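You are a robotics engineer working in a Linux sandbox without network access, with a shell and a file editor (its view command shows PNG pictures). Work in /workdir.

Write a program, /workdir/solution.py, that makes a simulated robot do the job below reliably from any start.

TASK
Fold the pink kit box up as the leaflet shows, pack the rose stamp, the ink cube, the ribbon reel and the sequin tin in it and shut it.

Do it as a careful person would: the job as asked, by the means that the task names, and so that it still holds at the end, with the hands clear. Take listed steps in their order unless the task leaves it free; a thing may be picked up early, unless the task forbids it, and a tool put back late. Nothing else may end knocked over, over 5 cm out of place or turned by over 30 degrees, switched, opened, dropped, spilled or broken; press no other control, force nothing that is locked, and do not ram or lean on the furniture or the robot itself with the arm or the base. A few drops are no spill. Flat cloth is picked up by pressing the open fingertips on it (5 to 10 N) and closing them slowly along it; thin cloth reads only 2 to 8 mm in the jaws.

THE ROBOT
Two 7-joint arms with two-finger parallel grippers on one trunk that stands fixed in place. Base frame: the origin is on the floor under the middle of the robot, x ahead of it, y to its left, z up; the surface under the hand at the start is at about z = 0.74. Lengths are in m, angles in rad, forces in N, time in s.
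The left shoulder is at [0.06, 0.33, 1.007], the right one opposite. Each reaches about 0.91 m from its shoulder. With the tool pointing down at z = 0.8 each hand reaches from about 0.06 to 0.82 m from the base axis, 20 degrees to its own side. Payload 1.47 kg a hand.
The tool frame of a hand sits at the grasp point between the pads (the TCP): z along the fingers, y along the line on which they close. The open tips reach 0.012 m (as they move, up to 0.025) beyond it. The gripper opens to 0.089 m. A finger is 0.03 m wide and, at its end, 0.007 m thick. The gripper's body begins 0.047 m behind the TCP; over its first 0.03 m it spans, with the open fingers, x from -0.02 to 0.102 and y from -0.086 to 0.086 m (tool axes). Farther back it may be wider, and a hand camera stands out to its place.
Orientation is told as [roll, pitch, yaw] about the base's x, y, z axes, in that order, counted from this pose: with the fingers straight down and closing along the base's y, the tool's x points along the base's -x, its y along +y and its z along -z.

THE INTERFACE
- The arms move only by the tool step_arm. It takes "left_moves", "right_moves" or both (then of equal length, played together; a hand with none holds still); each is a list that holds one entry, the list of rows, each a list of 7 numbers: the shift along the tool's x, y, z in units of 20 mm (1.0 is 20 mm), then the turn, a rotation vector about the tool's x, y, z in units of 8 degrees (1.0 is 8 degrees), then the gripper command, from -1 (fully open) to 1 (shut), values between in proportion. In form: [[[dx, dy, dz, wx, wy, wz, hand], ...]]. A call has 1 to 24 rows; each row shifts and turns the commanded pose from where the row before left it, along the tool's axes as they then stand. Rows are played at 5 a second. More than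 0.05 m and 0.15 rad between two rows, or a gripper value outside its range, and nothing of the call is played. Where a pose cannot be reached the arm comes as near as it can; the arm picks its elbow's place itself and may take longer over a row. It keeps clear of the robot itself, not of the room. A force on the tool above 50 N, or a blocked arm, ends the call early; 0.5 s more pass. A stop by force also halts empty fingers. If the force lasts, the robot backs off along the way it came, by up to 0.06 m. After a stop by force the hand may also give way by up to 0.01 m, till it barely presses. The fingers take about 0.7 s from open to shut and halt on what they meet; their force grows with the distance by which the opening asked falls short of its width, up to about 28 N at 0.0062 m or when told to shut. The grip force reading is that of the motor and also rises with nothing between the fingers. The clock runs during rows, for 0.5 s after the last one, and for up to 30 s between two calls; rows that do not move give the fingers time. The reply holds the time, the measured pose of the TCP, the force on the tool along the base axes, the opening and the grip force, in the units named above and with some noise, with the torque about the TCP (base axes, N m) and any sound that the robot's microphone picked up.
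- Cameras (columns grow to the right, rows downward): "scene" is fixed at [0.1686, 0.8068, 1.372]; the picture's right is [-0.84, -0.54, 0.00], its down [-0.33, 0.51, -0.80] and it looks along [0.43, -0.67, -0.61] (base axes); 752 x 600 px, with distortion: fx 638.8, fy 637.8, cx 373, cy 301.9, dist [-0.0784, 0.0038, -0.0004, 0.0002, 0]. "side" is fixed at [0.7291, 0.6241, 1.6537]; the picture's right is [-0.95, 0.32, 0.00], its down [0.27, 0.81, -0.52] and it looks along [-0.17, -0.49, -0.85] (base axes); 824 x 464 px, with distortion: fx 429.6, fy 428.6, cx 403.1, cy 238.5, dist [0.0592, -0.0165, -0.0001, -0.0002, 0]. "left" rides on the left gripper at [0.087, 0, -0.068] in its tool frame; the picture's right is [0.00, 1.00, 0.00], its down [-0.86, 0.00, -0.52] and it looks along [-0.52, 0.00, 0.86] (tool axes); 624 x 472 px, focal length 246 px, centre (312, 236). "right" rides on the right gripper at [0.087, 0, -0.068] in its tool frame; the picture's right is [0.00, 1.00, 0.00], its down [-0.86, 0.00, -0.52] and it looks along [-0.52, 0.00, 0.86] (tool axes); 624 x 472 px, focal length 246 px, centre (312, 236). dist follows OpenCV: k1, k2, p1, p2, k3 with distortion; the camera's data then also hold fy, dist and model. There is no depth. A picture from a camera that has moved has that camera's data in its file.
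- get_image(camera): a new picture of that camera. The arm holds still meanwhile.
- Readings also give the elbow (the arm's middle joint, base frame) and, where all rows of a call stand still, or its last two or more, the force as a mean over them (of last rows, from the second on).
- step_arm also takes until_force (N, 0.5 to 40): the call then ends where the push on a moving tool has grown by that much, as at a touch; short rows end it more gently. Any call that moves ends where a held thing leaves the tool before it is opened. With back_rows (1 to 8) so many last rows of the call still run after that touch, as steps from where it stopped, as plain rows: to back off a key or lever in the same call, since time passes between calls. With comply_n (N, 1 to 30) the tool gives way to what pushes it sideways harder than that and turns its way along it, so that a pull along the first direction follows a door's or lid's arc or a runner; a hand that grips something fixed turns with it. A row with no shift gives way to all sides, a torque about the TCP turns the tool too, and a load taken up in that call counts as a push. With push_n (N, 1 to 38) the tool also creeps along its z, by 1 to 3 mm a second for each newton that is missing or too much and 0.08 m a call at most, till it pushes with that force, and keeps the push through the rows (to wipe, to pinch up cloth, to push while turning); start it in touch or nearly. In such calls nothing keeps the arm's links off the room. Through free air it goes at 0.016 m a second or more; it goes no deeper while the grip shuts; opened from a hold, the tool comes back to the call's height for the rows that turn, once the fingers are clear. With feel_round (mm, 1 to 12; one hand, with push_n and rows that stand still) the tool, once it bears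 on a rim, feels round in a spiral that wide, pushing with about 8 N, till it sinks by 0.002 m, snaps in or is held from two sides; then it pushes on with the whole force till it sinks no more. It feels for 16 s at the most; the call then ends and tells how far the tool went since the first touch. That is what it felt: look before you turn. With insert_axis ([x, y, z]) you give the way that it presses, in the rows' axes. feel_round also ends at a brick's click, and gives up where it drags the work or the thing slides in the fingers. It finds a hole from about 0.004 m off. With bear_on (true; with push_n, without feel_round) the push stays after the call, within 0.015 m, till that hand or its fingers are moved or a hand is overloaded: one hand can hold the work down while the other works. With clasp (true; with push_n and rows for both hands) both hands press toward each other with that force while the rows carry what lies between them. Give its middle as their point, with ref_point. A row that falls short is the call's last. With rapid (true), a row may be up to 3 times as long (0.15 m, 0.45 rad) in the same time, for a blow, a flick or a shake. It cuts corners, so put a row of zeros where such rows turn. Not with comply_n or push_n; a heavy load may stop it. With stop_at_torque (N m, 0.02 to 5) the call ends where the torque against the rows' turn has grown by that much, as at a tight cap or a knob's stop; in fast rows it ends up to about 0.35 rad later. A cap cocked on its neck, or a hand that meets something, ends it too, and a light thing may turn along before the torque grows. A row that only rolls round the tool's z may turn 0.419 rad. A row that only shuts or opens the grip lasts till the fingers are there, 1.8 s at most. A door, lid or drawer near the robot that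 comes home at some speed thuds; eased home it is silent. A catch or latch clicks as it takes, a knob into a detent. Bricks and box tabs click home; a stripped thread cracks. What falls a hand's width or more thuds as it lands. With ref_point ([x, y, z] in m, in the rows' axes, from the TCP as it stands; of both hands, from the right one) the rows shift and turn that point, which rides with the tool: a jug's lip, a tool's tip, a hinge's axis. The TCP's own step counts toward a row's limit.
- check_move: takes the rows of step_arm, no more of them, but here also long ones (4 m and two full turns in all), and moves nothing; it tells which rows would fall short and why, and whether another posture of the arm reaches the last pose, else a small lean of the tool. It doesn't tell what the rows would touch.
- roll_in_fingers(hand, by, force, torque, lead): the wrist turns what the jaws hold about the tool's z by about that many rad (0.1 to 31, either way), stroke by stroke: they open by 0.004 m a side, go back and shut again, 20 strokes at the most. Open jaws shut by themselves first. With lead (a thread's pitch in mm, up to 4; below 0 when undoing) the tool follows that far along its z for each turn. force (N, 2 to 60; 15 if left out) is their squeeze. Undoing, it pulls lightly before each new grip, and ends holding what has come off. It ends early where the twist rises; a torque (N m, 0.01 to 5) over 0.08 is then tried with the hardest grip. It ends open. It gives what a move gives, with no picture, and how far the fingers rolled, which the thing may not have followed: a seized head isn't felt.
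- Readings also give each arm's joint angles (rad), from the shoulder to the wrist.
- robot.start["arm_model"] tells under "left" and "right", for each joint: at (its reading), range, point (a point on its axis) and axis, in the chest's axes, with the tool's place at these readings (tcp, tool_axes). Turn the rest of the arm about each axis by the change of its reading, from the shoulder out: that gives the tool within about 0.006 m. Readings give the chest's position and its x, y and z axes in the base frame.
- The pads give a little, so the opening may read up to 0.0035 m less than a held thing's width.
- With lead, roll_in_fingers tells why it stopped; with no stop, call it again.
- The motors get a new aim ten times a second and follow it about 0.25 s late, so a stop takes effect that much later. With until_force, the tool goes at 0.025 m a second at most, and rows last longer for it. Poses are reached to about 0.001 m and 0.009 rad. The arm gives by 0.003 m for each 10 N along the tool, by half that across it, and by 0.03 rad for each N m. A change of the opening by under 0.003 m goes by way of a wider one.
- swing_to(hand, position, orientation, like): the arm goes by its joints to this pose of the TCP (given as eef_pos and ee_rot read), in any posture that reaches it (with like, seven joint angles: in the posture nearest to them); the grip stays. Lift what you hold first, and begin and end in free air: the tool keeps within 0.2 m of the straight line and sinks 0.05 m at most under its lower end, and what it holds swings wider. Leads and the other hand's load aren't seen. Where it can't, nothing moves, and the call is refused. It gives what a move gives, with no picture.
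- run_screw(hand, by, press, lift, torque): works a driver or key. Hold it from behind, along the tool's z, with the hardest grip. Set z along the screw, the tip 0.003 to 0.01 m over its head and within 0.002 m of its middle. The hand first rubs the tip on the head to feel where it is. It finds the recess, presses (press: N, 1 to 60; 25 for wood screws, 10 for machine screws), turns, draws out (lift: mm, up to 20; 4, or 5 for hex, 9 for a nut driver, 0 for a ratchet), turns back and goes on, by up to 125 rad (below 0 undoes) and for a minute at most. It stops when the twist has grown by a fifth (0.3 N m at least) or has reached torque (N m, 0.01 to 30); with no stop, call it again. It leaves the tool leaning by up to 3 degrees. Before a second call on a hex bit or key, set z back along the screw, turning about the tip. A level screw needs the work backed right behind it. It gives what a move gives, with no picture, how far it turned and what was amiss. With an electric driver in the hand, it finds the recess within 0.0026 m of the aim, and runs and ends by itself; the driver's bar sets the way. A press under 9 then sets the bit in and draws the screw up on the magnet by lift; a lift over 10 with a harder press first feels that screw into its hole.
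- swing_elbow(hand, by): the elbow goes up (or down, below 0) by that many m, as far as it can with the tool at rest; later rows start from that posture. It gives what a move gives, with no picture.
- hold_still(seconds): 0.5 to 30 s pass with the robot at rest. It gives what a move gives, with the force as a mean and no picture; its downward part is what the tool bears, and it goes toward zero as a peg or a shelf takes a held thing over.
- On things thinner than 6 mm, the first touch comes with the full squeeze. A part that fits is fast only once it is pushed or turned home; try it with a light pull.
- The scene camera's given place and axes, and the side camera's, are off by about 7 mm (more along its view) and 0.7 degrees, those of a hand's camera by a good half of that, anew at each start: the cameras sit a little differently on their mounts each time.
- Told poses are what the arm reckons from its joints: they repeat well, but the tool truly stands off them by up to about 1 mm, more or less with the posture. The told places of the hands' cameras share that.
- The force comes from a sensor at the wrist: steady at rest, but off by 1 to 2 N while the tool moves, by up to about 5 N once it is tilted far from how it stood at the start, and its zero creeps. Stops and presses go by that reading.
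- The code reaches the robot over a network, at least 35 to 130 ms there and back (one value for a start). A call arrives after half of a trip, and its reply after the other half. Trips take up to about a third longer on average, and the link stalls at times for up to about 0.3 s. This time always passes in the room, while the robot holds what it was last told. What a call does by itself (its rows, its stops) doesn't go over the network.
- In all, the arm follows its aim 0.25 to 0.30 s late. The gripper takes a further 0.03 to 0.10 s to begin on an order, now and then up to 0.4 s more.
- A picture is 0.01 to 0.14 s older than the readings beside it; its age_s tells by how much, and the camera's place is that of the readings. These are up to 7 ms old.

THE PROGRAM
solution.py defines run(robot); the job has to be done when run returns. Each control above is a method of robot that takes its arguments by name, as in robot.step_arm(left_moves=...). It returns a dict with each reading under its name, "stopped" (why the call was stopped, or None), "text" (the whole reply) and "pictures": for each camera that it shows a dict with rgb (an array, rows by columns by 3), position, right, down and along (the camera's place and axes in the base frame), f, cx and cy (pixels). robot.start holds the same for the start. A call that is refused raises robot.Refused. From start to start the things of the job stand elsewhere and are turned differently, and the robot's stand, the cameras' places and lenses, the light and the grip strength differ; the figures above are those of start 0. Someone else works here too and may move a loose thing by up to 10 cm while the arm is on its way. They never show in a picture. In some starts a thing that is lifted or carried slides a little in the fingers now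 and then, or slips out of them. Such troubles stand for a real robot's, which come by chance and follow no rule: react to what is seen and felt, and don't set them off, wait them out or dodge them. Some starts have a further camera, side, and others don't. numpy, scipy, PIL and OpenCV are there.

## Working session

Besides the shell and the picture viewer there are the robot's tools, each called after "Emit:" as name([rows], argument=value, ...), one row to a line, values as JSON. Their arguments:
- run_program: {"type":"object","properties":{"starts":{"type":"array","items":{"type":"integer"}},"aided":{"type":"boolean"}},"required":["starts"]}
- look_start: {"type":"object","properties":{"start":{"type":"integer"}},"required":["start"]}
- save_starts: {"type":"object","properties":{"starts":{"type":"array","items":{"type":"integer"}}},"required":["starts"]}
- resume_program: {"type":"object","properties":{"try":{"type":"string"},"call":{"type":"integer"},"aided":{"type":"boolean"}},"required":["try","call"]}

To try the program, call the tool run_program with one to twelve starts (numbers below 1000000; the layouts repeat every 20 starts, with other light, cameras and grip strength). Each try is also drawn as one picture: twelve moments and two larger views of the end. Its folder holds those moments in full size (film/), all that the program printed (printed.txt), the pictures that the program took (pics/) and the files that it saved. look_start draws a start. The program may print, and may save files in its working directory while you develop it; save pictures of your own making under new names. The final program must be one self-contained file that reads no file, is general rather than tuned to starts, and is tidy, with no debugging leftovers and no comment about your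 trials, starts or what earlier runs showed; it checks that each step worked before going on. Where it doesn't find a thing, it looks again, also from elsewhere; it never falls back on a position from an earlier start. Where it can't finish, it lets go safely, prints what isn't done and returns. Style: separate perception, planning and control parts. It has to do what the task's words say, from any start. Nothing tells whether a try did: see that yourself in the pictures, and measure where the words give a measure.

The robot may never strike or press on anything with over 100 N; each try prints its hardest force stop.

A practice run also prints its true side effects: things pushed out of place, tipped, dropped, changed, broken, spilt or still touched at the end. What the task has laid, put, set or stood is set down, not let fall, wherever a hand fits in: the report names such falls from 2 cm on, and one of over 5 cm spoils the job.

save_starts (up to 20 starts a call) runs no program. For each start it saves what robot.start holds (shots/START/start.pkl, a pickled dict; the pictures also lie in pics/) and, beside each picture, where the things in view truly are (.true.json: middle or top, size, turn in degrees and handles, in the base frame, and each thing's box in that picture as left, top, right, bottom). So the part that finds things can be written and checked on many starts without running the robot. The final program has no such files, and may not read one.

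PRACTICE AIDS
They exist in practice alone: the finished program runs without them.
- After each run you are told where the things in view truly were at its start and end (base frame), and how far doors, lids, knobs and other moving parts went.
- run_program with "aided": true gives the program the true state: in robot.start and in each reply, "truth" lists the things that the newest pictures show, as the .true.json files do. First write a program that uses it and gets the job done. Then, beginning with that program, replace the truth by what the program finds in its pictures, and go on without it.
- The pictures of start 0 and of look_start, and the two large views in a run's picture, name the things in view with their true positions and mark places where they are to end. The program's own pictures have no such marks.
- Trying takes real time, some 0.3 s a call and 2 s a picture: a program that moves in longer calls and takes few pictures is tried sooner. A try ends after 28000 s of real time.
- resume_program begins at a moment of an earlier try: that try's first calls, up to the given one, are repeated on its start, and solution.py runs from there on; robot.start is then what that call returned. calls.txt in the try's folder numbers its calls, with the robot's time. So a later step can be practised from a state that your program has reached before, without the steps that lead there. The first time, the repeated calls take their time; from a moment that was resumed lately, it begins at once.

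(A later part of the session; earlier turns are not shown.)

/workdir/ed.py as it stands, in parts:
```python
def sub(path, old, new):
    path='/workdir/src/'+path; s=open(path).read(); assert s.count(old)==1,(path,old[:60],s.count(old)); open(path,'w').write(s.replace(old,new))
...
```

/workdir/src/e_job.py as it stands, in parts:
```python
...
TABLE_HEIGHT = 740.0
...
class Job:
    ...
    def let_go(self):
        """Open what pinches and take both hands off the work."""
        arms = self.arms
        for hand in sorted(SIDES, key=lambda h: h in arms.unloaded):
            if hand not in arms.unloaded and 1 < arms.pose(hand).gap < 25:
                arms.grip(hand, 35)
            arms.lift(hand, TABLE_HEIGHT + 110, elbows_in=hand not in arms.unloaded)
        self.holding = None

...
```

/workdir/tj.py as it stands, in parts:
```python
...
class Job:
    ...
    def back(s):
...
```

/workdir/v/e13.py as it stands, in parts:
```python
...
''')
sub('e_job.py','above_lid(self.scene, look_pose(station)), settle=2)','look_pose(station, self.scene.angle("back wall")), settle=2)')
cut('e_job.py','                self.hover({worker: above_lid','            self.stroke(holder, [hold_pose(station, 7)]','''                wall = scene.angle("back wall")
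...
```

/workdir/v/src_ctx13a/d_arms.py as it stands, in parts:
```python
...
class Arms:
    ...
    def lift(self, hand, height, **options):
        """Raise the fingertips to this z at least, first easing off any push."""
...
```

```bash
cd /workdir && cat src/c2_scene.py && cat v/add_retry.py && cat mk.py && cat v/unused.py
```

```text
# =============================================================================
# Perception: the table and the things on it
# =============================================================================

Spot = namedtuple("Spot", "place yaw")  # of a thing: the middle of its underside and the heading of its length


def body_of(name, spot):
    """Points over a thing's top and round its sides."""
    kind = KINDS[name]
    angles = np.arange(0, 360, 15)[:, None]
    rays = X * cos(angles) + Y * sin(angles)
    rim = rays / np.abs(rays).max(axis=1, keepdims=True) if kind.symmetry else rays
    points = np.vstack([rim / 2 + Z, rim / 2 + Z / 2, rim[::2] / 4 + Z]) * kind.size
    return points @ turn(Z, spot.yaw).T + spot.place


def roundness(tints, offsets, band, cell):
    """For each point of a grid, how well the edges within a band round it run in circles, up to 1."""
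    down, right = np.gradient(cv2.GaussianBlur(tints, (0, 0), 1 / cell), cell, axis=(0, 1))
    edges = ((down + 1j * right) ** 2).sum(axis=-1)
    edges /= np.abs(edges) + 0.006 ** 2
    circles = band * np.exp(2j * np.angle(offsets)) / band.sum()
    return sum(cv2.filter2D(part(edges).astype(np.float32), -1, part(circles).astype(np.float32)) for part in (np.real, np.imag))


def unlikeness(view, kind, points, cell):
    """For each point of a grid, how unlike a thing's top its surroundings are."""
    weights = vec(1, 1, 0.5)
    colours, shown = view.from_above(points)
    tints = tint(colours) * weights
    layers = np.dstack([tints, (tints ** 2).sum(axis=-1) - 3 * shown]).astype(np.float32)
    reach = int(kind.rings[-1][0] / cell) + 2
    offsets = cell * grid((-reach, -reach), (reach + 1, reach + 1), 1, 0) @ (1, 1j, 0)
    discs = [np.clip((ring[0] - np.abs(offsets)) / cell + 0.5, 0, 1) for ring in kind.rings]
    bands = np.diff(discs, axis=0, prepend=0)
    means = np.array([cv2.filter2D(layers, -1, band / band.sum(), borderType=cv2.BORDER_CONSTANT) for band in bands])
    spread = (means[..., 3] + 3 - (means[..., :3] ** 2).sum(axis=-1)).mean(axis=0)
    mismatch = np.inf
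    for glare in np.arange(0, kind.gloss + 0.01, 0.25):
        errors = means[..., :3] - (1 - glare) * weights * np.array(kind.rings)[:, None, None, 1:]
        errors -= errors.mean(axis=0) * Z
        mismatch = np.minimum(mismatch, (errors ** 2).sum(axis=-1).mean(axis=0) + (0.04 * glare) ** 2)
    if not kind.symmetry:
        mismatch += (0.3 * (1 - roundness(tints, offsets, bands[-1], cell))) ** 2
    return np.sqrt(mismatch + 0.1 * spread)


def best_match(view, kind, points, cell, among=True):
    scores = np.where(among, unlikeness(view, kind, points, cell), np.inf)
    return points.reshape(-1, 3)[scores.argmin()], scores.min()


def turn_of(view, kind, top):
    """The heading of a thing's length, from where the green on its top lies."""
    inner, outer, offset = kind.green
    around = grid((-outer, -outer), (outer + 0.1, outer + 0.1), 0.5, 0.0)
    colours = view.from_above(top + around)[0]
    green = (colours @ GREEN).clip(0) / colours.mean(axis=-1)
    around = around @ (1, 1j, 0)
    ring = (np.abs(around) > inner) & (np.abs(around) < outer)
    phase = np.angle(np.sum(green * ring * np.exp(1j * kind.symmetry * np.angle(around))), deg=True)
    return phase / kind.symmetry - offset


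def find_thing(views, kind, possible, low, high, level, leniency=1.3):
    """The spot within these bounds, among the possible ones, where the thing stands on this level; or None."""
    points = grid(low, high, 2.0, level + kind.size[2])
    among = possible(points)
    top, mismatch, view = min(((*best_match(view, kind, points, 2.0, among), view) for view in views), key=lambda m: m[1])
    if mismatch > leniency * kind.limit:
        return None
    top, _ = best_match(view, kind, grid(top - 34, top + 34, 0.5, top[2]), 0.5)
    return Spot(top - kind.size[2] * Z, turn_of(view, kind, top) if kind.symmetry else 0.0)


def find_table_edge(views, height):
    """A frame on the table's near edge, with y along it."""
    points, found = grid((120, -500), (680, 500), 2.0, height), []
    for view in views:
        colours, shown = view.from_above(points)
        wood = is_wood(colours) & shown
        floor = ~wood & shown & (pinkness(colours) < IS_CARD)
        before = ndimage.minimum_filter1d(floor, 11, axis=0, origin=5)
        after = ndimage.minimum_filter1d(wood, 7, axis=0, origin=-3)
        found.append(points[1:][before[:-1] & after[1:]])
    found = np.vstack(found)
    if len(found) < 40:
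        raise Trouble("the table's edge is not in sight")
    line = stats.siegelslopes(found[:, 0] - 1, found[:, 1])
    return Frame([line.intercept, 0, height], -np.degrees(np.arctan(line.slope)), 1)


class Table:
    """The table's ends, its bare places, and the tall and the low objects that are no part of the job."""

    CELL = 4.0

    def __init__(self, views, edge, card, things):
        points = grid(*WORKSPACE, self.CELL, edge.origin[2])
        seen = [view.from_above(points) for view in views]
        bare = np.any([is_wood(colours) & shown for colours, shown in seen], axis=0)
        to_things = distance_in_plan(points, things)
        bare |= (distance_in_plan(points, card) < 10) | (to_things < 45)
        on_top = edge.to_local(points)[..., 0] > 12
        foreign = ndimage.binary_opening(np.any([shown for _, shown in seen], axis=0) & on_top & ~bare)
        labels = ndimage.label(foreign)[0]
        large = np.bincount(labels.ravel())[labels] * self.CELL ** 2 > 100 ** 2
        rim = foreign & ~ndimage.binary_erosion(foreign, np.ones((3, 3))) & (np.indices(foreign.shape).sum(axis=0) % 2 == 0)
        self.tall = np.vstack([points[rim & large] + z * Z for z in range(10, 280, 30)])
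        self.low = np.vstack([points[rim & ~large & (to_things > 90)] + z * Z for z in (10, 35, 60)])
        along = points[0, (bare & on_top).sum(axis=0) * self.CELL > 100, 1]
        self.ends = {hand: (side * along).max() for hand, side in SIDES.items()}
        room = self.CELL * ndimage.distance_transform_edt(ndimage.binary_closing(bare) & on_top)
        self.roomy = points[::2, ::2][room[::2, ::2] > 70]


GAUGES = {"front wall": (range(0, 71, 2), ["inner wall"]),
          "back wall": (range(0, 71), ["lid", "near wing", "far wing", "flap"])}


class Scene:
    """What is known of the box, the things, the table and its edge."""

    def __init__(self):
        self.frame = self.edge = self.table = None
        self.shape, self.firm = Shape({}), ()
        self.things = {}

    @property
    def height(self):
        return self.frame.origin[2]

    @property
    def tipped(self):
        return bool(self.angle("floor"))

    def angle(self, panel):
        return self.shape.angles.get(panel, 0.0)

    def expect(self, angles):
        self.shape = self.shape.bent(angles)

    def follow_box(self, views, start=None):
        """Tells whether the box's outline fits nearby, and updates its frame where the pictures fix that."""
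        frame, share, fixed = fit_box(views, start or self.frame, self.shape, () if self.tipped else self.firm)
        fits = share > 0.72 and frame.lid_side == self.frame.lid_side
        if fits and fixed:
            self.move_box(frame)
        return fits and is_at(frame, self.frame)

    def move_box(self, frame):
        """What is in the box goes along with it."""
        for name, spot in self.things.items():
            if self.fits_inside(name, spot):
                self.things[name] = Spot(frame.to_base(self.frame.to_local(spot.place)), spot.yaw + frame.yaw - self.frame.yaw)
        self.frame = frame

    def track_box(self, views):
        """Follow the box, looking all over if it is not where it was; a tipped box may have rocked back."""
        expected = self.shape
        for all_over, shape in product((False, True), [expected.resting_on("floor")] * self.tipped + [expected]):
            self.shape = shape
            if self.follow_box(views, all_over and search_box(views, shape, self.height)):
                return True
        return False

    def measure(self, views, panel):
        """Update a panel's angle to the one at which its edges, and those of panels that ride on it, show best."""
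        angles, riders = GAUGES.get(panel, (range(-16, 121, 2), []))
        support = [edge_support(views, self.frame, self.shape.bent({panel: angle}), [panel, *riders]) for angle in angles]
        self.expect({panel: float(angles[np.argmax(ndimage.gaussian_filter1d(support, 1))])})
        return self.angle(panel)

    def could_stand(self, name, points):
        """Which points are on the table, within an arm's reach and not taken by another thing."""
        possible = (self.edge.to_local(points)[..., 0] > 0) & (np.abs(points[..., 1]) < 650)
        for other in self.things.keys() - {name}:
            possible &= np.linalg.norm((points - self.things[other].place)[..., :2], axis=-1) > 30
        return possible

    def spot(self, views, name, within=None):
        """Update a thing's spot, looking within so many mm of the last one or all over; tells whether it was seen."""
        find = partial(find_thing, views, KINDS[name], partial(self.could_stand, name))
        if within:
            found = find(self.things[name].place - within, self.things[name].place + within, self.height)
        else:
            found = find(*WORKSPACE, self.height, leniency=1.0)
        if found and np.abs(self.frame.to_local(found.place)).max() < 80:
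            found = find(found.place - 40, found.place + 40, self.height + CARD) or found
        if found:
            self.things[name] = found
        return found is not None

    def fits_inside(self, name, spot, margin=0.0):
        corners = self.frame.to_local(body_of(name, spot))[:, :2]
        return np.abs(corners - INSIDE_MIDDLE).max() < INSIDE_HALF - margin

    def obstacles(self, but=None):
        """Points on everything low that stands up from the table."""
        card = self.shape.surface(8)
        things = [body_of(name, spot) for name, spot in self.things.items() if name != but]
        return np.vstack([self.frame.to_base(card[card[:, 2] > 3 * CARD]), *things, self.table.low])



# dev: fail each new step once at its worst moment, to try the retries
def once(cls,name,when):
    f=getattr(cls,name); seen=set()
    def w(s,*a,**k):
        r=f(s,*a,**k); key=when(s,*a)
        if key and key not in seen: seen.add(key); raise Trouble('TEST '+str(key))
        return r
    setattr(cls,name,w)
once(Arms,'wait',lambda s,sec: D.job.bending in('back wall','near wing') and D.job.bending)
once(Job,'get_under',lambda s,*a: s.bending=='flap' and 'flap')
once(Arms,'grip',lambda s,h,g: g==0 and D.job.scene.tipped and 'rock')
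"""mk.py final | mk.py [trust] [last=N] [from=RUN:STEP]"""
import sys,glob,pickle,zlib,base64,subprocess
A=dict((a.split('=')+[1])[:2] for a in sys.argv[1:])
s=''.join(open(f).read() for f in sorted(glob.glob('/workdir/src/[a-e]*.py')))
if 'final' not in A:
    R=None
    if 'from' in A:
        L=[]
        for e in A['from'].split(','):
            run,i=e.split(':')
            for f in sorted(glob.glob(f'/workdir/runs/{run}*/log.pkl')):
                d=pickle.load(open(f,'rb'))[1].get(int(i))
                if d: L.append((int(i),d)); print(f.split('/')[-2],'resume at call',d['n'])
        R=base64.b64encode(zlib.compress(pickle.dumps(L)))
    s+=open('/workdir/src/z_dbg.py').read()+f"TRUST={'trust' in A}; LAST={A.get('last')}; RESUME={R!r}\n"
    if 'tries' in A: s=s.replace('TRIES = 8',f"TRIES = {A['tries']}")
    if 'add' in A: s+=open(A['add']).read()
open('/workdir/solution.py','w').write(s); exec(compile(s,'solution.py','exec'),{}); print(len(s.split('\n')),'lines'); subprocess.run('date')
import ast,re,collections
s=open('/workdir/solution.py').read(); t=ast.parse(s)
names=collections.Counter(re.findall(r'[A-Za-z_]\w*',s))
for n in ast.walk(t):
    if isinstance(n,(ast.FunctionDef,ast.ClassDef)) and names[n.name]<2: print('unused def',n.name)
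    if isinstance(n,(ast.Import,ast.ImportFrom)):
        for a in n.names:
            if names[a.asname or a.name]<2: print('unused import',a.name)
    if isinstance(n,ast.Name) and isinstance(n.ctx,ast.Store) and names[n.id]<2: print('unused name',n.id,n.lineno)
    if isinstance(n,ast.Attribute) and isinstance(n.ctx,ast.Store) and names[n.attr]<2: print('unused attr',n.attr,n.lineno)
    if isinstance(n,ast.FunctionDef):
        used={x.id for x in ast.walk(n) if isinstance(x,ast.Name) and isinstance(x.ctx,ast.Load)}
        for a in n.args.args:
            if a.arg not in used and a.arg!='self': print('unused arg',n.name,a.arg)
        for x in ast.walk(n):
            if isinstance(x,ast.Name) and isinstance(x.ctx,ast.Store) and x.id not in used and x.id!='_': print('unused local',n.name,x.id)
print(max(map(len,s.split('\n'))))
```

```bash
cd /workdir && cat src/c3_plan.py
```

```text
# =============================================================================
# Planning: ways through the room, grasps and places (base frame)
# =============================================================================

def roll_of(hand, pose):
    """How far the wrist has turned the camera from the arm's own heading."""
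    return wrap(heading(pose.axes[:, 0]) - heading(pose.tcp - shoulder(hand)))


def reachable(hand, pose):
    return abs(roll_of(hand, pose)) < 145 and min(spare_reach(hand, shifted(pose, z * Z)) for z in (0, 80)) > 8


def clearance(pose, points):
    """About how far the hand is from the nearest of the points, up to 30 mm."""
    local = (points - pose.tcp) @ pose.axes
    local = local[np.abs(local[:, :2]).max(axis=1) < 150, None]
    low, high = hand_boxes(pose.gap).swapaxes(0, 1)
    return np.maximum(low - local, local - high).max(axis=-1).min(initial=30)


def lift_needed(pose, points, margin, load=()):
    """How far the hand and its load must rise to be above all the points by the margin."""
    local = (points[np.abs(points - pose.tcp)[:, :2].max(axis=1) < 170] - pose.tcp) @ pose.axes
    low, high = np.array([*hand_boxes(pose.gap), *load]).swapaxes(0, 1)
    enter, leave = crossing(local[:, None], -Z @ pose.axes, low - margin, high + margin)
    return leave[enter < leave].max(initial=0)


def elbow_shifted(model, joints, by):
    """About the joint angles that shift the elbow by so many mm along y and leave the tool where it is."""
    axes, shift, screws = np.eye(3), 0 * Z, []
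    for angle, axis, point in zip(np.degrees(joints - model["at"]), model["axis"], 1000 * np.array(model["point"])):
        screws.append((axes @ axis, axes @ point + shift))
        axes, shift = axes @ turn(axis, angle), shift + axes @ (point - turn(axis, angle) @ point)
    ways, points = np.swapaxes(screws, 0, 1)
    idle = np.linalg.svd(np.hstack([ways, np.cross(points, ways)]).T)[2][-1]
    speed = idle[:3] @ np.cross(ways[:3], points[3] - points[:3]) @ Y
    return joints + idle * np.clip(by / speed, -0.8, 0.8)


def elbow_up(hand, pose):
    """About the joint angles that reach an upright pose with the elbow on top."""
    side, wrist = SIDES[hand], pose.tcp - 250 * pose.axes[:, 2] - shoulder(hand)
    inward = -side * heading(wrist)
    roll = wrap(inward + side * heading(pose.axes[:, 0]))
    stretch = (np.linalg.norm(wrist[:2]) - 400) / 200
    return vec(np.radians(inward), 0.1 + 0.6 * stretch, 0, 2.1 - 0.8 * stretch, 0, 1.0, np.radians(roll))


def lookout(edge, hand, y=320, z=230, camera=90):
    """A pose over the hand's own half of the table."""
    side = SIDES[hand]
    return edge.pose(tip_pose([100, side * y, z], hand_axes(turn(Z, side * camera) @ X), OPEN))


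def wrist_turn(hand, start, end):
    """Poses, a row apart, that turn the hand from one attitude to another the way round that its wrist allows."""
    middle = between(start, end, 2)[0]
    cameras = [heading(pose.tcp - shoulder(hand)) + roll_of(hand, pose) for pose in (start, end)]
    if np.ptp(cameras) > 150:
        middle = middle._replace(axes=hand_axes(turn(Z, np.mean(cameras)) @ X))
    return subdivide(start, [middle, end], np.inf)


def plan_route(scene, hand, start, end, cruise, held=None):
    """Poses from straight over start to straight over end. A held thing goes round what is high, so as to stay low."""
    points, load = (scene.obstacles(but=held.name), [held.load]) if held else (scene.obstacles(), [])
    turning = wrist_turn(hand, start, end)

    def route(vias, turn_first):
        corners = np.array([start.tcp, *map(scene.frame.to_base, vias), end.tcp]) * (X + Y)
        lengths = np.r_[0, np.cumsum(np.linalg.norm(np.diff(corners, axis=0), axis=1))]
        more = int(lengths[-1] / 22)
        poses = [start] + (turning + [end] * more if turn_first else [start] * more + turning)
        heights = np.linspace(tip_of(start)[2], tip_of(end)[2], len(poses)).clip(scene.height + cruise)
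        places = np.transpose([np.interp(np.linspace(0, lengths[-1], len(poses)), lengths, c) for c in corners.T])
        poses = [pose._replace(tcp=place + (z + pose.tcp[2] - tip_of(pose)[2]) * Z) for pose, place, z in zip(poses, places, heights)]
        lifts = ndimage.maximum_filter1d([lift_needed(pose, points, 13, load) for pose in poses], 3)
        return [shifted(pose, lift * Z) for pose, lift in zip(poses, lifts)]

    def crowding(path):
        return sum(max(0, 10 - clearance(pose, scene.table.tall))
                   + 20 * max(0, 6 - spare_reach(hand, pose), abs(roll_of(hand, pose)) - 160) for pose in path)

    def cost(path):
        return crowding(path) + sum(1 + bool(held) * (tip_of(pose)[2] - scene.height) ** 2 / 1000 for pose in path)

    straight = route([], True)
    if not held and not crowding(straight):
        return straight
    (ax, ay, _), (bx, by, _) = scene.frame.to_local([start.tcp, end.tcp])
    ways = [[], [(ax, by, 0)], [(bx, ay, 0)]] + [[(x, ay, 0), (x, y, 0)] for x in (150, 175) for y in (by, 110)]
    return min((route(vias, first) for vias in ways for first in (True, False)), key=cost)


class Grasp:
    """A way to hold a thing: the hand's pose, with the pads on it, while it stands at a spot, and the opening to come with."""

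    def __init__(self, name, hand, pose, spot, opening):
        self.name, self.hand, self.pose, self.spot = name, hand, pose, spot
        self.width, self.opening = pose.gap, opening
        body = body_of(name, spot)
        local = (np.vstack([body, body - KINDS[name].size * Z / 2]) - pose.tcp) @ pose.axes
        self.load = local.min(axis=0), local.max(axis=0)

    def at(self, spot, gap):
        """The hand's pose while the thing stands at another spot."""
        spin = turn(Z, spot.yaw - self.spot.yaw)
        return Pose(spot.place + spin @ (self.pose.tcp - self.spot.place), spin @ self.pose.axes, gap)

    def spot_under(self, pose):
        """About where the thing comes to stand if it is lowered from this pose of the hand."""
        spun = heading(pose.axes[:, 0]) - heading(self.pose.axes[:, 0])
        return Spot(tip_of(pose) * (X + Y) + self.spot.place * Z, self.spot.yaw + spun)


def plan_grasp(scene, name):
    """The grasp within reach that is most upright and has room for the hand; or None."""
    kind, spot = KINDS[name], scene.things[name]
    hand = "left" if spot.place[1] > 0 else "right"
    obstacles, options = (scene.obstacles(but=name), scene.table.tall), []
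    for angle, tilt in product(range(0, 360, 90 if kind.symmetry else 15), range(-40, 41, 5)):
        axes = turn(Z, spot.yaw + angle) @ hand_axes(X, tilt)
        pose = tip_pose(spot.place + (5 + FINGER_HALF_WIDTH * abs(sin(tilt))) * Z, axes, kind.size[0 if angle % 180 else 1])
        awkward = abs(tilt) + 0.04 * abs(heading(axes[:, 0])) + 0.5 * pose.gap
        for slack in (22, 11) if reachable(hand, pose) else ():
            to_low, to_tall = (clearance(pose._replace(gap=pose.gap + slack), points) for points in obstacles)
            if to_low > 0 and to_tall > -3:
                cramped = np.interp([to_low, to_tall], [-3, 3, 14], [80, 33, 0]).sum()
                options.append((awkward + cramped - 2 * slack, pose, spot, pose.gap + slack))
    return Grasp(name, hand, *min(options, key=lambda option: option[0])[1:]) if options else None


def blocking(scene, name):
    """The neighbour to take away first if the hand cannot get at a thing; or None."""
    apart = {other: np.linalg.norm(spot.place - scene.things[name].place) for other, spot in scene.things.items() if other != name}
    nearest = min(apart, key=apart.get)
    return nearest if apart[nearest] < 90 and not plan_grasp(scene, name) and plan_grasp(scene, nearest) else None


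def plan_slot(scene, grasp, within):
    """The free spot in the box, within so many mm of the thing's own corner, where the hand can set it down; or None."""
    kind, frame, points = KINDS[grasp.name], scene.frame, scene.obstacles(but=grasp.name)
    square = frame.yaw + (0 if kind.symmetry else grasp.spot.yaw - heading(grasp.pose.axes[:, 0]))
    places = grid((-48, -48), (49, 49), 3.0, CARD).reshape(-1, 3)
    distances = np.linalg.norm((places[:, :2] - kind.corner) * (1, 2.5), axis=1)  # the fingers need their room along y
    options = []
    for yaw in square + np.arange(0, 360, 360 / (kind.symmetry or 4)):
        pose = grasp.at(Spot(frame.to_base([*kind.corner, CARD]), yaw), grasp.width)
        if reachable(grasp.hand, pose):
            toward_other_arm = max(0, SIDES[grasp.hand] * pose.axes[1, 2])
            awkward = 0.06 * abs(roll_of(grasp.hand, pose)) + 30 * toward_other_arm
            options += [(distance + awkward, Spot(frame.to_base(place), yaw))
                        for place, distance in zip(places, distances) if distance < within]
    for margin, (_, spot) in product((5, 2), sorted(options, key=lambda option: option[0])):
        if scene.fits_inside(grasp.name, spot, 4) and not lift_needed(grasp.at(spot, grasp.width), points, margin, [grasp.load]):
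            return spot
    return None


def plan_aside(scene, grasp, zone):
    """The nearest roomy spot on the table, off the zone, that an upright hand reaches."""
    points = np.vstack([scene.obstacles(but=grasp.name), scene.table.tall])
    places = scene.table.roomy
    places = places[(distance_in_plan(places, zone) > 35 + KINDS[grasp.name].size[0] * 0.7) & (distance_in_plan(places, points) > 60)]
    for place, spin in product(places[np.argsort(np.linalg.norm(places - grasp.spot.place, axis=1))], (0, 60, -60)):
        spot = Spot(place, grasp.spot.yaw + spin)
        pose, upright = grasp.at(spot, OPEN), Pose(place + 15 * X, hand_axes(X), OPEN)
        if reachable(grasp.hand, pose) and reachable(grasp.hand, upright) and clearance(pose, points) > 10:
            return spot
    raise Trouble(f"there is no free place for the {grasp.name}")


# =============================================================================
# Planning: bringing the blank to the table's edge, where its near panels overhang
# =============================================================================

FROM_EDGE = 95.0
WING_CORNER = vec(-122.5, 286, 0)
WRIST_ROOM = {-1: 490.0, 1: 615.0}  # from the box's middle to a wall, at its front and at its lid
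WORK_ZONE = np.array([(-136, -200), (-40, -255), (40, -255), (180, -165), (180, 165), (130, 300), (65, 360), (-136, 360)], float)


def overhang(scene):
    """How far the lid's near wing stands out over the table's edge."""
    return -scene.edge.to_local(scene.frame.to_base(WING_CORNER))[0]


def shove_frames(frame, goal, count):
    """The blank's frames on its way to the goal, as it turns about its middle."""
    middle, frames = 80 * Y, []
    for t in np.linspace(0, 1, count):
        step = Frame(0 * Z, frame.yaw + t * (goal.yaw - frame.yaw), frame.lid_side)
        step.origin = (1 - t) * frame.to_base(middle) + t * goal.to_base(middle) - step.to_base(middle)
        frames.append(step)
    return frames


def room_needed(frame, goal):
    """Points on the table that the blank passes over or the hands need for folding it."""
    flat = Shape({})
    swept = [step.to_base(flat.surface(15)) for step in shove_frames(frame, goal, 10)]
    return np.vstack([*swept, goal.to_base(flat.place("floor", fill(WORK_ZONE, 12)))])


def in_the_way(scene, zone):
    return [name for name, spot in scene.things.items() if distance_in_plan(body_of(name, spot), zone).min() < 22]


def plan_work_place(scene):
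    """The place at the table's edge, between the arms, with room for the wrist, the fewest things in the way, and nearest."""
    edge, frame = scene.edge, scene.frame

    def drawbacks(goal):
        cramped = max(0, WRIST_ROOM[-frame.lid_side] - goal.origin[1] - scene.table.ends["right"])
        return cramped, len(in_the_way(scene, room_needed(frame, goal))), np.linalg.norm(goal.origin - frame.origin)

    return min((Frame(edge.to_base([FROM_EDGE, -y * frame.lid_side, 0]), edge.yaw, frame.lid_side) for y in range(10, 81, 10)), key=drawbacks)


def plan_shove(scene, hands, goal):
    """For each hand the path of its shut fingers, in that notch of the blank's end which takes the push."""
    frames = shove_frames(scene.frame, goal, 20)
    points = grid((-110, -160), (111, 321), 43.5, 0.0).reshape(-1, 3)
    sliding = unit((frames[10].to_base(points) - frames[9].to_base(points)) @ frames[10].axes)
    (across, along, _), moment = sliding.mean(axis=0), np.cross(points, sliding).mean(axis=0)[2]

    def weaker_push(sides):
        pushes = np.linalg.solve([[1, 1], [155, -300]], [across, moment - along * 85 * sides[0 if along > 0 else 1]])
        return min(-pushes * sides)

    def in_notch(end, side, lean, off=0.0):
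        axes = hand_axes(end * Y, -lean)
        face = -side * FINGER_END * axes[:, 1] * np.sign(axes[0, 1])
        face[2] = -abs(face[2])
        return tip_pose([(80.5 + off) * side, (313 if end > 0 else -160) + off * end, 0.6], axes, 0, face)

    def strain(end, side, lean):
        pose = frames[0].pose(in_notch(end, side, lean, 7))
        short = max(0, 12 - spare_reach(hands[end], shifted(pose, 60 * Z)))
        return lean + 20 * short + max(0, 5 - clearance(pose, scene.table.tall))

    paths = {}
    for end, side in zip((-1, 1), max(product((1, -1), repeat=2), key=weaker_push)):
        pose = partial(in_notch, end, side, min(range(0, 41, 4), key=partial(strain, end, side)))
        paths[hands[end]] = ([frames[0].pose(pose(off)) for off in (7, 3)] + [step.pose(pose()) for step in frames]
                             + [goal.pose(pose(off)) for off in (0, 0, 7)])
    return paths


# =============================================================================
# Planning: the strokes that fold the card (box frame)
#
# An end is -1 for the hand at the front wall and 1 for the hand at the lid.
# Card springs back by nearly half, so each crease is bent well past its angle.
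# =============================================================================

Hold = namedtuple("Hold", "x y gap lean force")
Station = namedtuple("Station", "end hold x y camera")  # the working hand, the other's hold, and where to look from
Fold = namedtuple("Fold", "station catch_at push_at bend seconds enough")

FOLDS = {
    "far side": Fold(Station(-1, Hold(-25, 65, OPEN, 18, 32), 50, -110, -Y), -10, -62, 158, 20, 80),
    "near side": Fold(Station(-1, Hold(10, 65, 55, 18, 30), -50, -110, -Y), None, -62, 154, 20, 80),
    "far wing": Fold(Station(1, Hold(-25, 162, OPEN, 22, 32), 45, 320, Y), 232, 276, 158, 15, 87),
    "near wing": Fold(Station(1, Hold(5, 162, 50, 22, 30), -45, 320, Y), None, 276, 158, 15, 87),
    "flap": Fold(Station(1, Hold(0, 175, 60, 25, 32), 0, 340, X), 0, 0, 114, 0, 42),
}
BACK_EARS = Station(1, Hold(0, -150, OPEN, 10, 25), 0, 90, Y)
FRONT_EARS = Station(-1, Hold(0, 55, 60, 22, 32), 0, -110, -Y)
FRONT = FRONT_EARS._replace(y=-150, camera=X)
BACK = Station(1, Hold(0, -56, 50, 20, 20), 0, 340, X)


def hold_pose(station, height):
    hold, end = station.hold, -station.end
    axes = hand_axes(end * Y, 0, end * hold.lean)
    return tip_pose([hold.x, hold.y, height], axes, hold.gap, 13 * axes[:, 0])


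def look_pose(station, wall):
    """Where the working hand looks from, above the lid at this angle of the back wall."""
    return tip_pose([station.x, station.y, 110 + 200 * sin(wall)], hand_axes(station.camera), OPEN)


class Stroke:
    """Poses that lay the lower edge of one open finger's pad against a panel as it turns about its crease."""

    def __init__(self, name, along, camera):
        panel = PANELS[name]
        self.out = panel.out
        self.crease = panel.hinge * (X + Y) + along * np.abs(np.cross(panel.out, Z))
        self.length = ((panel.outline - panel.hinge[:2]) @ panel.out[:2]).max()
        self.axes = hand_axes(camera, *(4 * panel.out[:2]))

    def at(self, angle, beyond, lift=0.0, gap=OPEN):
        pad = self.axes[:, 1] * np.sign(self.axes[:, 1] @ self.out) * gap / 2
        point = self.crease + (self.length + beyond) * (self.out * cos(angle) + Z * sin(angle)) + lift * Z
        return tip_pose(point, self.axes, gap, pad)

    def prise(self, level):
        """Press the pad on the flat panel's cut edge and take it up by friction, so far that it stays off the table."""
        return [shifted(self.at(a, 0, level - (a == 0)), -11 * (self.out * cos(a - 15) + 0.4 * Z * max(0, sin(a - 15))))
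                for a in (0, 0, 10, 20, 30, 38)]

    def let_down(self):
        return [self.at(a, 12) for a in (24, 18, 11, 5)]

    def scoop(self, level):
        """Slide the fingertip under the edge and start it upward."""
        return [self.at(0, 6, level), self.at(0, -9, level)] + [self.at(a, -9, min(level, 0) * (1 - a / 45)) for a in (10, 20, 30)]

    def behind(self, angle, beyond):
        """Behind the rising panel, the jaws narrowing to keep off the hand that holds."""
        return self.at(angle, beyond, gap=np.interp(angle, [45, 100], [OPEN, 45]))

    def push_over(self, start, bend):
        return [self.behind(a, -9) for a in np.linspace(start, bend, 12)]

    def let_back(self, bend):
        return [self.behind(bend - back, beyond) for back, beyond in ((20, -9), (40, -2), (56, 12))]


def ear_stroke(end, side):
    """The poses before, for and after pushing an ear in; the other finger backs its side wall."""
    out, inward = end * Y, -side * X

    def at(angle, radius=46):
        gap = radius * sin(max(angle, 90)) + np.interp(angle, [-55, 30, 120, 158], [-36, 14, 14, 3])
        point = vec(84 * side, 101 * end, 10) + radius * (out * cos(angle) + inward * sin(angle))
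        return tip_pose(point - inward * gap / 2, hand_axes(out), gap)

    return shifted(at(-55), -6 * inward), [at(a) for a in np.linspace(-40, 158, 15)], [at(a) for a in (135, 110, 85, 60)]


def rising(end, angle):
    """The way along a panel that has turned up by this angle at one end of the floor."""
    return vec(0, end * cos(angle), sin(angle))


def behind_front(wall, slope, out=26, gap=45):
    """The outer pad's lower edge behind the inner wall, which stands at this slope on the front wall at its angle."""
    axes = hand_axes(X, 0, -np.clip(90 - slope, 0, 30))
    point = PANELS["front wall"].hinge + 58 * rising(-1, wall) + out * rising(-1, slope) + CARD / 2 * rising(-1, slope - 90)
    return tip_pose(point, axes, gap, axes[:, 1] * gap / 2)


FRONT_UP = [(0, 45, 38, 60), (15, 50, 30), (40, 68), (65, 88), (92, 112)]
FRONT_BACK = [(65, 80), (42, 58), (42, 58, 75)]


def rolling(wall, top, inner, lean, lag, out, off=3.5):
    """One finger behind the front wall and the other's tip on the inner wall, for these three crease angles."""
    axes, slope = hand_axes(X, 0, -lean), wall + top + inner
    point = 51 * rising(-1, wall) + 7 * rising(-1, wall + top) + out * rising(-1, slope) + off * rising(-1, slope - 90)
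    closing, normal = -axes[:, 1], rising(-1, wall - lag + 90)
    gap = np.clip((point @ normal + 2.5) / (closing @ normal) - FINGER_END / 2, 0, OPEN)
    return tip_pose(PANELS["front wall"].hinge + point, axes, gap, closing * (gap + FINGER_END) / 2)


# While the wall presses the ears down, the fingertip slides toward the crease: pushed inward, the wall would clamp the sides.
ROLL = [rolling(*state) for state in [
    (38, 0, 7, 45, 0, 70, 30), (38, 0, 7, 45, 0, 28, 14), (70, 6, 14, 45, 3, 28), (92, 14, 16, 45, 5, 30), (90, 40, 18, 45, 5, 32),
    (88, 62, 18, 45, 4, 30), (86, 82, 18, 45, 2, 26), (86, 98, 20, 40, 0, 22), (90, 100, 30, 30, -2, 24), (90, 97, 45, 15, -3, 30),
    (90, 97, 52, 0, -3, 36)]]
ROLL_AGAIN = [shifted(ROLL[5], -65 * Y), *ROLL[5:]]  # for a wall that has sprung back or still stands


def sweeping(slant, out):
    """The outer pad on the wall's top edge and the inner fingertip low on the inner wall, which hangs at this slant."""
    axes = hand_axes(X, 0, 12)
    closing, point = -axes[:, 1], 10 * Y + out * rising(1, slant - 90)
    gap = point @ closing
    return tip_pose(vec(0, -90.5, 52.5) + point, axes, gap, closing * gap / 2)


SLANTS = (-8, -12, -16)
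ASTRIDE_FRONT = sweeping(16, 38)._replace(gap=48)
OVER_FRONT = tip_pose([0, -84, 64], hand_axes(X), 0)

LID_RESTS = 37.0  # the angle to which the back wall sinks from upright


def under_wing(scene, angle, out=186):
    """The outer fingertip under the near wing's end, for this angle of the lid; it starts beside the table."""
    axes, gap = hand_axes(X, 0, 40), 45
    across = np.interp(angle, [4, 12], [overhang(scene) / 2 - FINGER_HALF_WIDTH, 10])
    point = vec(WING_CORNER[0] + across, 89, -2) + out * rising(1, angle)
    return tip_pose(point, axes, gap, -axes[:, 1] * gap / 2)


def on_flap(wall, flap, gap=0, out=20):
    """The jaws round the lid's flap, for these angles of the back wall and the flap."""
    point = PANELS["back wall"].hinge + 219.3 * rising(1, wall) + out * rising(1, wall + flap)
    return tip_pose(point, turn(X, wall + flap - 90) @ hand_axes(X), gap)


def on_lid(wall, lid, out, lean, gap=OPEN, off=0):
    """One fingertip on the lid's outside; with the jaws open, the other is behind the back wall."""
    axes, slope = hand_axes(X, 0, lean), wall + lid
    point = PANELS["back wall"].hinge + 51 * rising(1, wall) + out * rising(1, slope) + (CARD / 2 + off) * rising(1, slope - 90)
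    return tip_pose(point, axes, gap, axes[:, 1] * (gap + FINGER_END) / 2)


def lid_ajar(angle):
    return on_lid(88, 92 - angle, 91, angle + 9.5)


BEHIND_LID = (LID_RESTS, 0, 215, 20, 0, 45)
LID_OVER = [(LID_RESTS, 0, 170, 35, 0, 40), (LID_RESTS, 0, 152, 35, 0, 10), (55, 3, 150, 38, 0, 3), (75, 12, 140, 42, 0),
            (88, 18, 125, 45, 40), (89, 35, 100, 38), (89, 48, 86, 34), (89, 60, 86, 31), (88, 70, 86, 29.5), (88, 70, 91, 29.5)]


def at_front(y, z, lean=10):
    """The shut fingers of the front hand, with the edge that faces the box at this place."""
    axes = hand_axes(-Y, 0, -lean)
    return tip_pose([0, y, z], axes, 0, -FINGER_HALF_WIDTH * axes[:, 0])


LEVEL_WITH_LID = at_front(-170, 40, 35)._replace(gap=OPEN)


def tuck_stroke():
    """Turn the flap of the lid, which stands ajar, down and in over the front wall."""
    return [at_front(-64 - 43 * cos(a), 110 - 43 * sin(a) - np.interp(a, [20, 90], [13, 4])) for a in (20, 35, 50, 65, 78, 90)]
```

```bash
cd /workdir && cat > v/e82.py <<'EOF'
import sys; sys.path.insert(0,'/workdir')
from ed import *
sub('e_job.py','''        """Open what pinches and take both hands off the work."""
        arms = self.arms
''','''        """Open what pinches and take both hands off the work; the box is held till its card has sprung back."""
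        arms, clear = self.arms, TABLE_HEIGHT + (250 if self.bending == "back wall" else 110)
''')
sub('e_job.py','arms.lift(hand, TABLE_HEIGHT + 110, elbows_in=hand not in arms.unloaded)','arms.lift(hand, clear, elbows_in=hand not in arms.unloaded)')
EOF
./py v/e82.py && ./py mk.py last=11 from=071_start102:10 add=v/add_retry.py; cat src/z_dbg.py | head -90; ls runs | tail -12
```

```text
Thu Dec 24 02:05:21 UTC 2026
071_start102 resume at call 265
1887 lines


# ---------------- development layer ----------------
import pickle, sys, time, traceback
SH={'inner wall':'IW','wall top':'WT','front wall':'FW','back wall':'BW','lid':'LID','lid flap':'FL','left lid wing':'LW','right lid wing':'RW','left side':'LS','right side':'RS','left front ear':'LFE','right front ear':'RFE','left back ear':'LBE','right back ear':'RBE'}
FINE=()
class D: n=0; T={}; prev={}; log=[]; job=None; t=0; f=None; marks={}; out=[]
def say(*a): D.f.write(' '.join(map(str,a))+'\n'); D.f.flush()
def f1(v): return ','.join(f'{x:.1f}' for x in v)
def tr():
    o={SH[n[13:]]:t['now'] for n,t in D.T.items() if 'now' in t and n[13:] in SH}
    return ' '.join(f'{k}={o[k]:.{int(k in FINE)}f}' for k in SH.values() if k in o and abs(o[k]-D.prev.get(k,0))>(0.25 if k in FINE else 1.4) and not D.prev.update({k:o[k]}))
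def true_angle(panel,ls):
    n=panel.replace('near','left' if ls>0 else 'right').replace('far','right' if ls>0 else 'left').replace('wing','lid wing').replace('flap','lid flap')
    return D.T.get('pink kit box '+n,{}).get('now')
def spy(robot):
    class R:
        start=robot.start; Refused=robot.Refused
        def __getattr__(s,k):
            def f(**kw):
                r=getattr(robot,k)(**kw); D.n+=1; D.t=r.get('t',D.t)
                D.T.update({t['name']:t for t in r.get('truth',[])})
                for p in r.get('pictures',{}).values(): p['call']=D.n
                if k=='step_arm' and D.job.scene.frame:
                    fr=D.job.scene.frame; st=[x.name for x in traceback.extract_stack() if x.name not in('f','play','go','together','move','stroke','<lambda>','run','accomplish','<module>','w','_run_code','_run_module_as_main')][-2:]
                    A=Arms(s); A.reading=r
                    b=D.T.get('pink kit box'); b=f"b{b['centre'][0]*1000:.0f},{b['centre'][1]*1000:.0f},{b['yaw']:.0f}"+(f" tilt{b['tilt']}" if b['tilt'] else '') if b else ''
                    if b==D.prev.get('b'): b=''
                    else: D.prev['b']=b
                    say(f' {D.n}','/'.join(st),*[f"{h[0]} {f1(fr.to_local(tip_of(A.pose(h))))} g{A.pose(h).gap:.1f}/{r[h+'_grip_force']:.0f} F{f1(A.force(h)@fr.axes)}" for h in SIDES if h+'_moves' in kw],b,tr())
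                if k=='swing_to': say(f' {D.n} SWING',kw['hand'],f1(1000*np.array(r[kw['hand']+'_elbow'])),'off',f1(1000*(np.array(r[kw['hand']+'_eef_pos'])-kw['position'])))
                if k!='get_image': D.el.write(f"{D.n} {k} "+' '.join(f"{h[0]} {f1(1000*np.array(r[h+'_eef_pos']))} yaw {np.degrees(r[h+'_ee_rot'][2]):.0f} el {f1(1000*np.array(r[h+'_elbow']))} q {f1(r[h+'_joint angles'])}" for h in SIDES)+'\n'); D.el.flush()
                for l in r['text'].split('\n'):
                    if not l.startswith(('t:','left_','right_','chest','taken','stops so','hardest')) and 'joints allow' not in l and 'as was asked' not in l and l.strip(): say(f'  [{D.n}]',l[:170])
                return r
            return f
    return R()
_vi=View.__init__
def vi(s,camera,picture,gains,mount,hands):
    _vi(s,camera,picture,gains,mount,hands); s.rec=(camera,picture.get('call'),gains,mount,{h:tuple(p) for h,p in hands.items()})
View.__init__=vi
def fst(f): return f and (f.origin.copy(),f.yaw,f.lid_side)
def rec(kind,s,views,*a):
    D.log.append(dict(kind=kind,n=D.n,views=[v.rec for v in views],frame=fst(s.frame),angles=dict(s.shape.angles),firm=s.firm,things={k:tuple(v) for k,v in s.things.items()},args=a,T=dict(D.T)))
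_fit=fit_box
def fit_box(*a,**k):
    f,q,fx=_fit(*a,**k); b=D.T.get('pink kit box')
    say(f'FIT {D.n} {f1(f.origin[:2])},{f.yaw:.1f} q{q:.2f}'+'*'*(not fx),f"err {f1(f.origin[:2]-1000*np.array(b['centre'][:2]))},{wrap(f.yaw-b['yaw'],180):.1f}" if b else '',tr()); return f,q,fx
_lg=lid_gap
def lid_gap(*a): g=_lg(*a); say("MEASURE",D.n,"lidgap",g,"true",true_angle("lid",1),true_angle("back wall",1)); return g
_tb,_me,_sp=Scene.follow_box,Scene.measure,Scene.spot
def tb(s,views,start=None): rec('track',s,views); return _tb(s,views,start)
def me(s,views,panel):
    rec('measure',s,views,panel); a=_me(s,views,panel); t=true_angle(panel,s.frame.lid_side)
    say(f'MEASURE {D.n} {panel} {a} true {t}')
    if TRUST and t is not None and abs(a-t)>6: say('WRONG'); s.expect({panel:t}); return t
    return a
def sp(s,views,name,within=None):
    rec('spot',s,views,name,within); ok=_sp(s,views,name,within); t=D.T.get(name)
    say(f'SPOT {D.n} {name}',(f1(s.things[name].place[:2])+(f" err {f1(s.things[name].place[:2]-1000*np.array(t['centre'][:2]))} {KINDS[name].symmetry and wrap(s.things[name].yaw-t['yaw'],360/KINDS[name].symmetry):.0f}" if t else '')) if ok else 'no')
    if TRUST and t and (not ok and len(views)==1 or ok and np.linalg.norm(s.things[name].place[:2]-1000*np.array(t['centre'][:2]))>15):
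        say('WRONG'); s.things[name]=Spot(vec(*1000*np.array(t['centre'][:2]),s.height),t['yaw']); return True
    return ok
Scene.follow_box,Scene.measure,Scene.spot=tb,me,sp
def state(j):
    s=j.scene; t=s.table
    return dict(n=D.n,t=D.t,frame=fst(s.frame),goal=fst(j.goal),angles=dict(s.shape.angles),firm=s.firm,things={k:tuple(v) for k,v in s.things.items()},table=t and {**t.__dict__,'frame':fst(s.edge)},
        holding=j.holding and tuple(j.holding),aim={h:tuple(p) for h,p in j.arms.aim.items()},unloaded={h:tuple(p) for h,p in j.arms.unloaded.items()},clicks=j.arms.clicks,models=j.arms.models,gains=j.eyes.gains,mounts=j.eyes.mounts)
def restore(j,d):
    s=j.scene; D.n=d['n']; s.frame=Frame(*d['frame']); j.goal=Frame(*d['goal']); s.shape=Shape(d['angles']); s.firm=d['firm']; s.things={k:Spot(*v) for k,v in d['things'].items()}
    s.table=Table.__new__(Table); s.table.__dict__.update(d['table']); s.edge=Frame(*d['table']['frame']); j.holding=d['holding'] and Hold(*d['holding'])
    j.arms.aim={h:Pose(*p) for h,p in d['aim'].items()}; j.arms.unloaded={h:Pose(*p) for h,p in d['unloaded'].items()}; j.arms.clicks=d['clicks']; j.arms.models=d['models']; j.arms.table_ends=s.table.ends; j.eyes.gains=d['gains']; j.eyes.mounts=d['mounts']
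_print=print
def print(*a): say('PRINT',D.n,*a); _print(D.n,*a)
def run(robot):
    D.f=open('log.txt','w'); D.el=open('elbow.txt','w'); r=spy(robot); r.start.setdefault('pictures',{}); r.start.setdefault('arm_model',{}); job=D.job=Job(r); first=0
    if RESUME:
        import base64,zlib
        first,d=min(pickle.loads(zlib.decompress(base64.b64decode(RESUME))),key=lambda e:abs(e[1]['t']-robot.start['t']) if 't' in e[1] else min(np.linalg.norm(e[1]['aim'][h][0]-job.arms.pose(h).tcp) for h in SIDES)); restore(job,d)
    try:
        for i,(what,step) in list(enumerate(job.steps()))[first:LAST]:
            say(f'STEP {i} {what} call {D.n} t {D.t:.0f}'); D.marks[i]=state(job)
            if not accomplish(job,what,step,(Trouble,robot.Refused)): print('GAVE UP',what); break
        else: print('DONE',f't {D.t:.0f}')
    except Exception: print(traceback.format_exc()[-600:])
    finally: pickle.dump((D.log,D.marks),open('log.pkl','wb'))
077_start102
078_start102
079_start102
080_start111
080_start129
080_start200
080_start204
080_start214
080_start215
080_start217
080_start218
081_start102
```

Emit:
resume_program(try="071_start102", call=265, aided=true)

```text
start 102: the program ran to its end; ended at 640 s after 88 calls; force stops 0; side effects: none; picture: runs/082_start102/film.png
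truly, at the start (base frame, m): pink kit box middle [0.489, -0.114, 0.741], turned -11.0 degrees; rose stamp middle [0.367, -0.418, 0.751], turned -129.0 degrees; pink kit box inside top [0.489, -0.113, 0.743], turned -11.0 degrees; ink cube middle [0.622, 0.267, 0.75], turned -94.0 degrees; ribbon reel middle [0.7, -0.311, 0.75], turned 133.0 degrees; sequin tin middle [0.45, 0.303, 0.751], turned 160.0 degrees; pink kit box left lid wing middle [0.433, 0.128, 0.741], turned to 0.0 degrees (shut 90.0, open 0.0); pink kit box left back ear middle [0.402, 0.018, 0.741], turned to 0.0 degrees (shut 90.0, open 0.0); pink kit box left front ear middle [0.36, -0.207, 0.741], turned to -0.0 degrees (shut 90.0, open 0.0); pink kit box front wall middle [0.468, -0.227, 0.741], turned to -0.0 degrees (shut 90.0, open 0.0); pink kit box wall top middle [0.462, -0.256, 0.741], turned to -0.0 degrees (shut 90.0, open 0.0); pink kit box inner wall middle [0.457, -0.284, 0.741], turned to -0.0 degrees (shut 90.0, open 0.0); pink kit box lid middle [0.53, 0.106, 0.741], turned to 0.0 degrees (shut 90.0, open 0.0); pink kit box left side middle [0.381, -0.094, 0.741], turned to 0.0 degrees (shut 90.0, open 0.0); pink kit box back wall middle [0.51, -0.002, 0.741], turned to -0.0 degrees (shut 90.0, open 0.0); pink kit box lid flap middle [0.55, 0.209, 0.741], turned to 0.0 degrees (shut 90.0, open 0.0)
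truly, at the end (base frame, m): pink kit box middle [0.395, -0.081, 0.741], turned 1.0 degrees; rose stamp middle [0.367, -0.418, 0.751], turned -129.0 degrees; pink kit box inside top [0.394, -0.079, 0.743], turned 1.0 degrees; ink cube middle [0.622, 0.267, 0.75], turned -94.0 degrees; ribbon reel middle [0.7, -0.311, 0.75], turned 133.0 degrees; sequin tin middle [0.45, 0.345, 0.751], turned 160.0 degrees; pink kit box lid flap middle [0.388, 0.198, 0.888], turned to 0.1 degrees (shut 90.0, open 0.0); pink kit box wall top middle [0.397, -0.167, 0.793], turned to 87.9 degrees (shut 90.0, open 0.0); pink kit box lid middle [0.39, 0.115, 0.824], turned to -0.6 degrees (shut 90.0, open 0.0); pink kit box front wall middle [0.397, -0.17, 0.767], turned to 89.4 degrees (shut 90.0, open 0.0); pink kit box inner wall middle [0.397, -0.163, 0.768], turned to 91.3 degrees (shut 90.0, open 0.0); pink kit box left front ear middle [0.342, -0.168, 0.767], turned to 89.6 degrees (shut 90.0, open 0.0); pink kit box right lid wing middle [0.489, 0.12, 0.826], turned to 0.0 degrees (shut 90.0, open 0.0); pink kit box right front ear middle [0.452, -0.166, 0.767], turned to 89.6 degrees (shut 90.0, open 0.0); wild rose die middle [0.454, 0.493, 0.776], turned -65.0 degrees; pink kit box left lid wing middle [0.29, 0.115, 0.826], turned to 0.4 degrees (shut 90.0, open 0.0)
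truly, parts that move: pink kit box left lid wing turns from 90 (shut) to 0 (open) degrees: 0 at the start, -0.4 to 0.4 on the way, 0.4 at the end; pink kit box left back ear turns from 90 (shut) to 0 (open) degrees: 0 at the start, 0 to 90 on the way, 85.1 at the end; pink kit box left front ear turns from 90 (shut) to 0 (open) degrees: -0 at the start, -0 to 89.6 on the way, 89.6 at the end; pink kit box front wall turns from 90 (shut) to 0 (open) degrees: -0 at the start, -0 to 89.4 on the way, 89.4 at the end; pink kit box wall top turns from 90 (shut) to 0 (open) degrees: -0 at the start, -0 to 87.9 on the way, 87.9 at the end; pink kit box inner wall turns from 90 (shut) to 0 (open) degrees: -0 at the start, -0 to 91.3 on the way, 91.3 at the end; pink kit box lid turns from 90 (shut) to 0 (open) degrees: 0 at the start, -1.9 to 12.8 on the way, -0.6 at the end; pink kit box left side turns from 90 (shut) to 0 (open) degrees: 0 at the start, 0 to 89.3 on the way, 89.2 at the end
289 Could not raise the back wall: TEST back wall
353 DONE t 639
```

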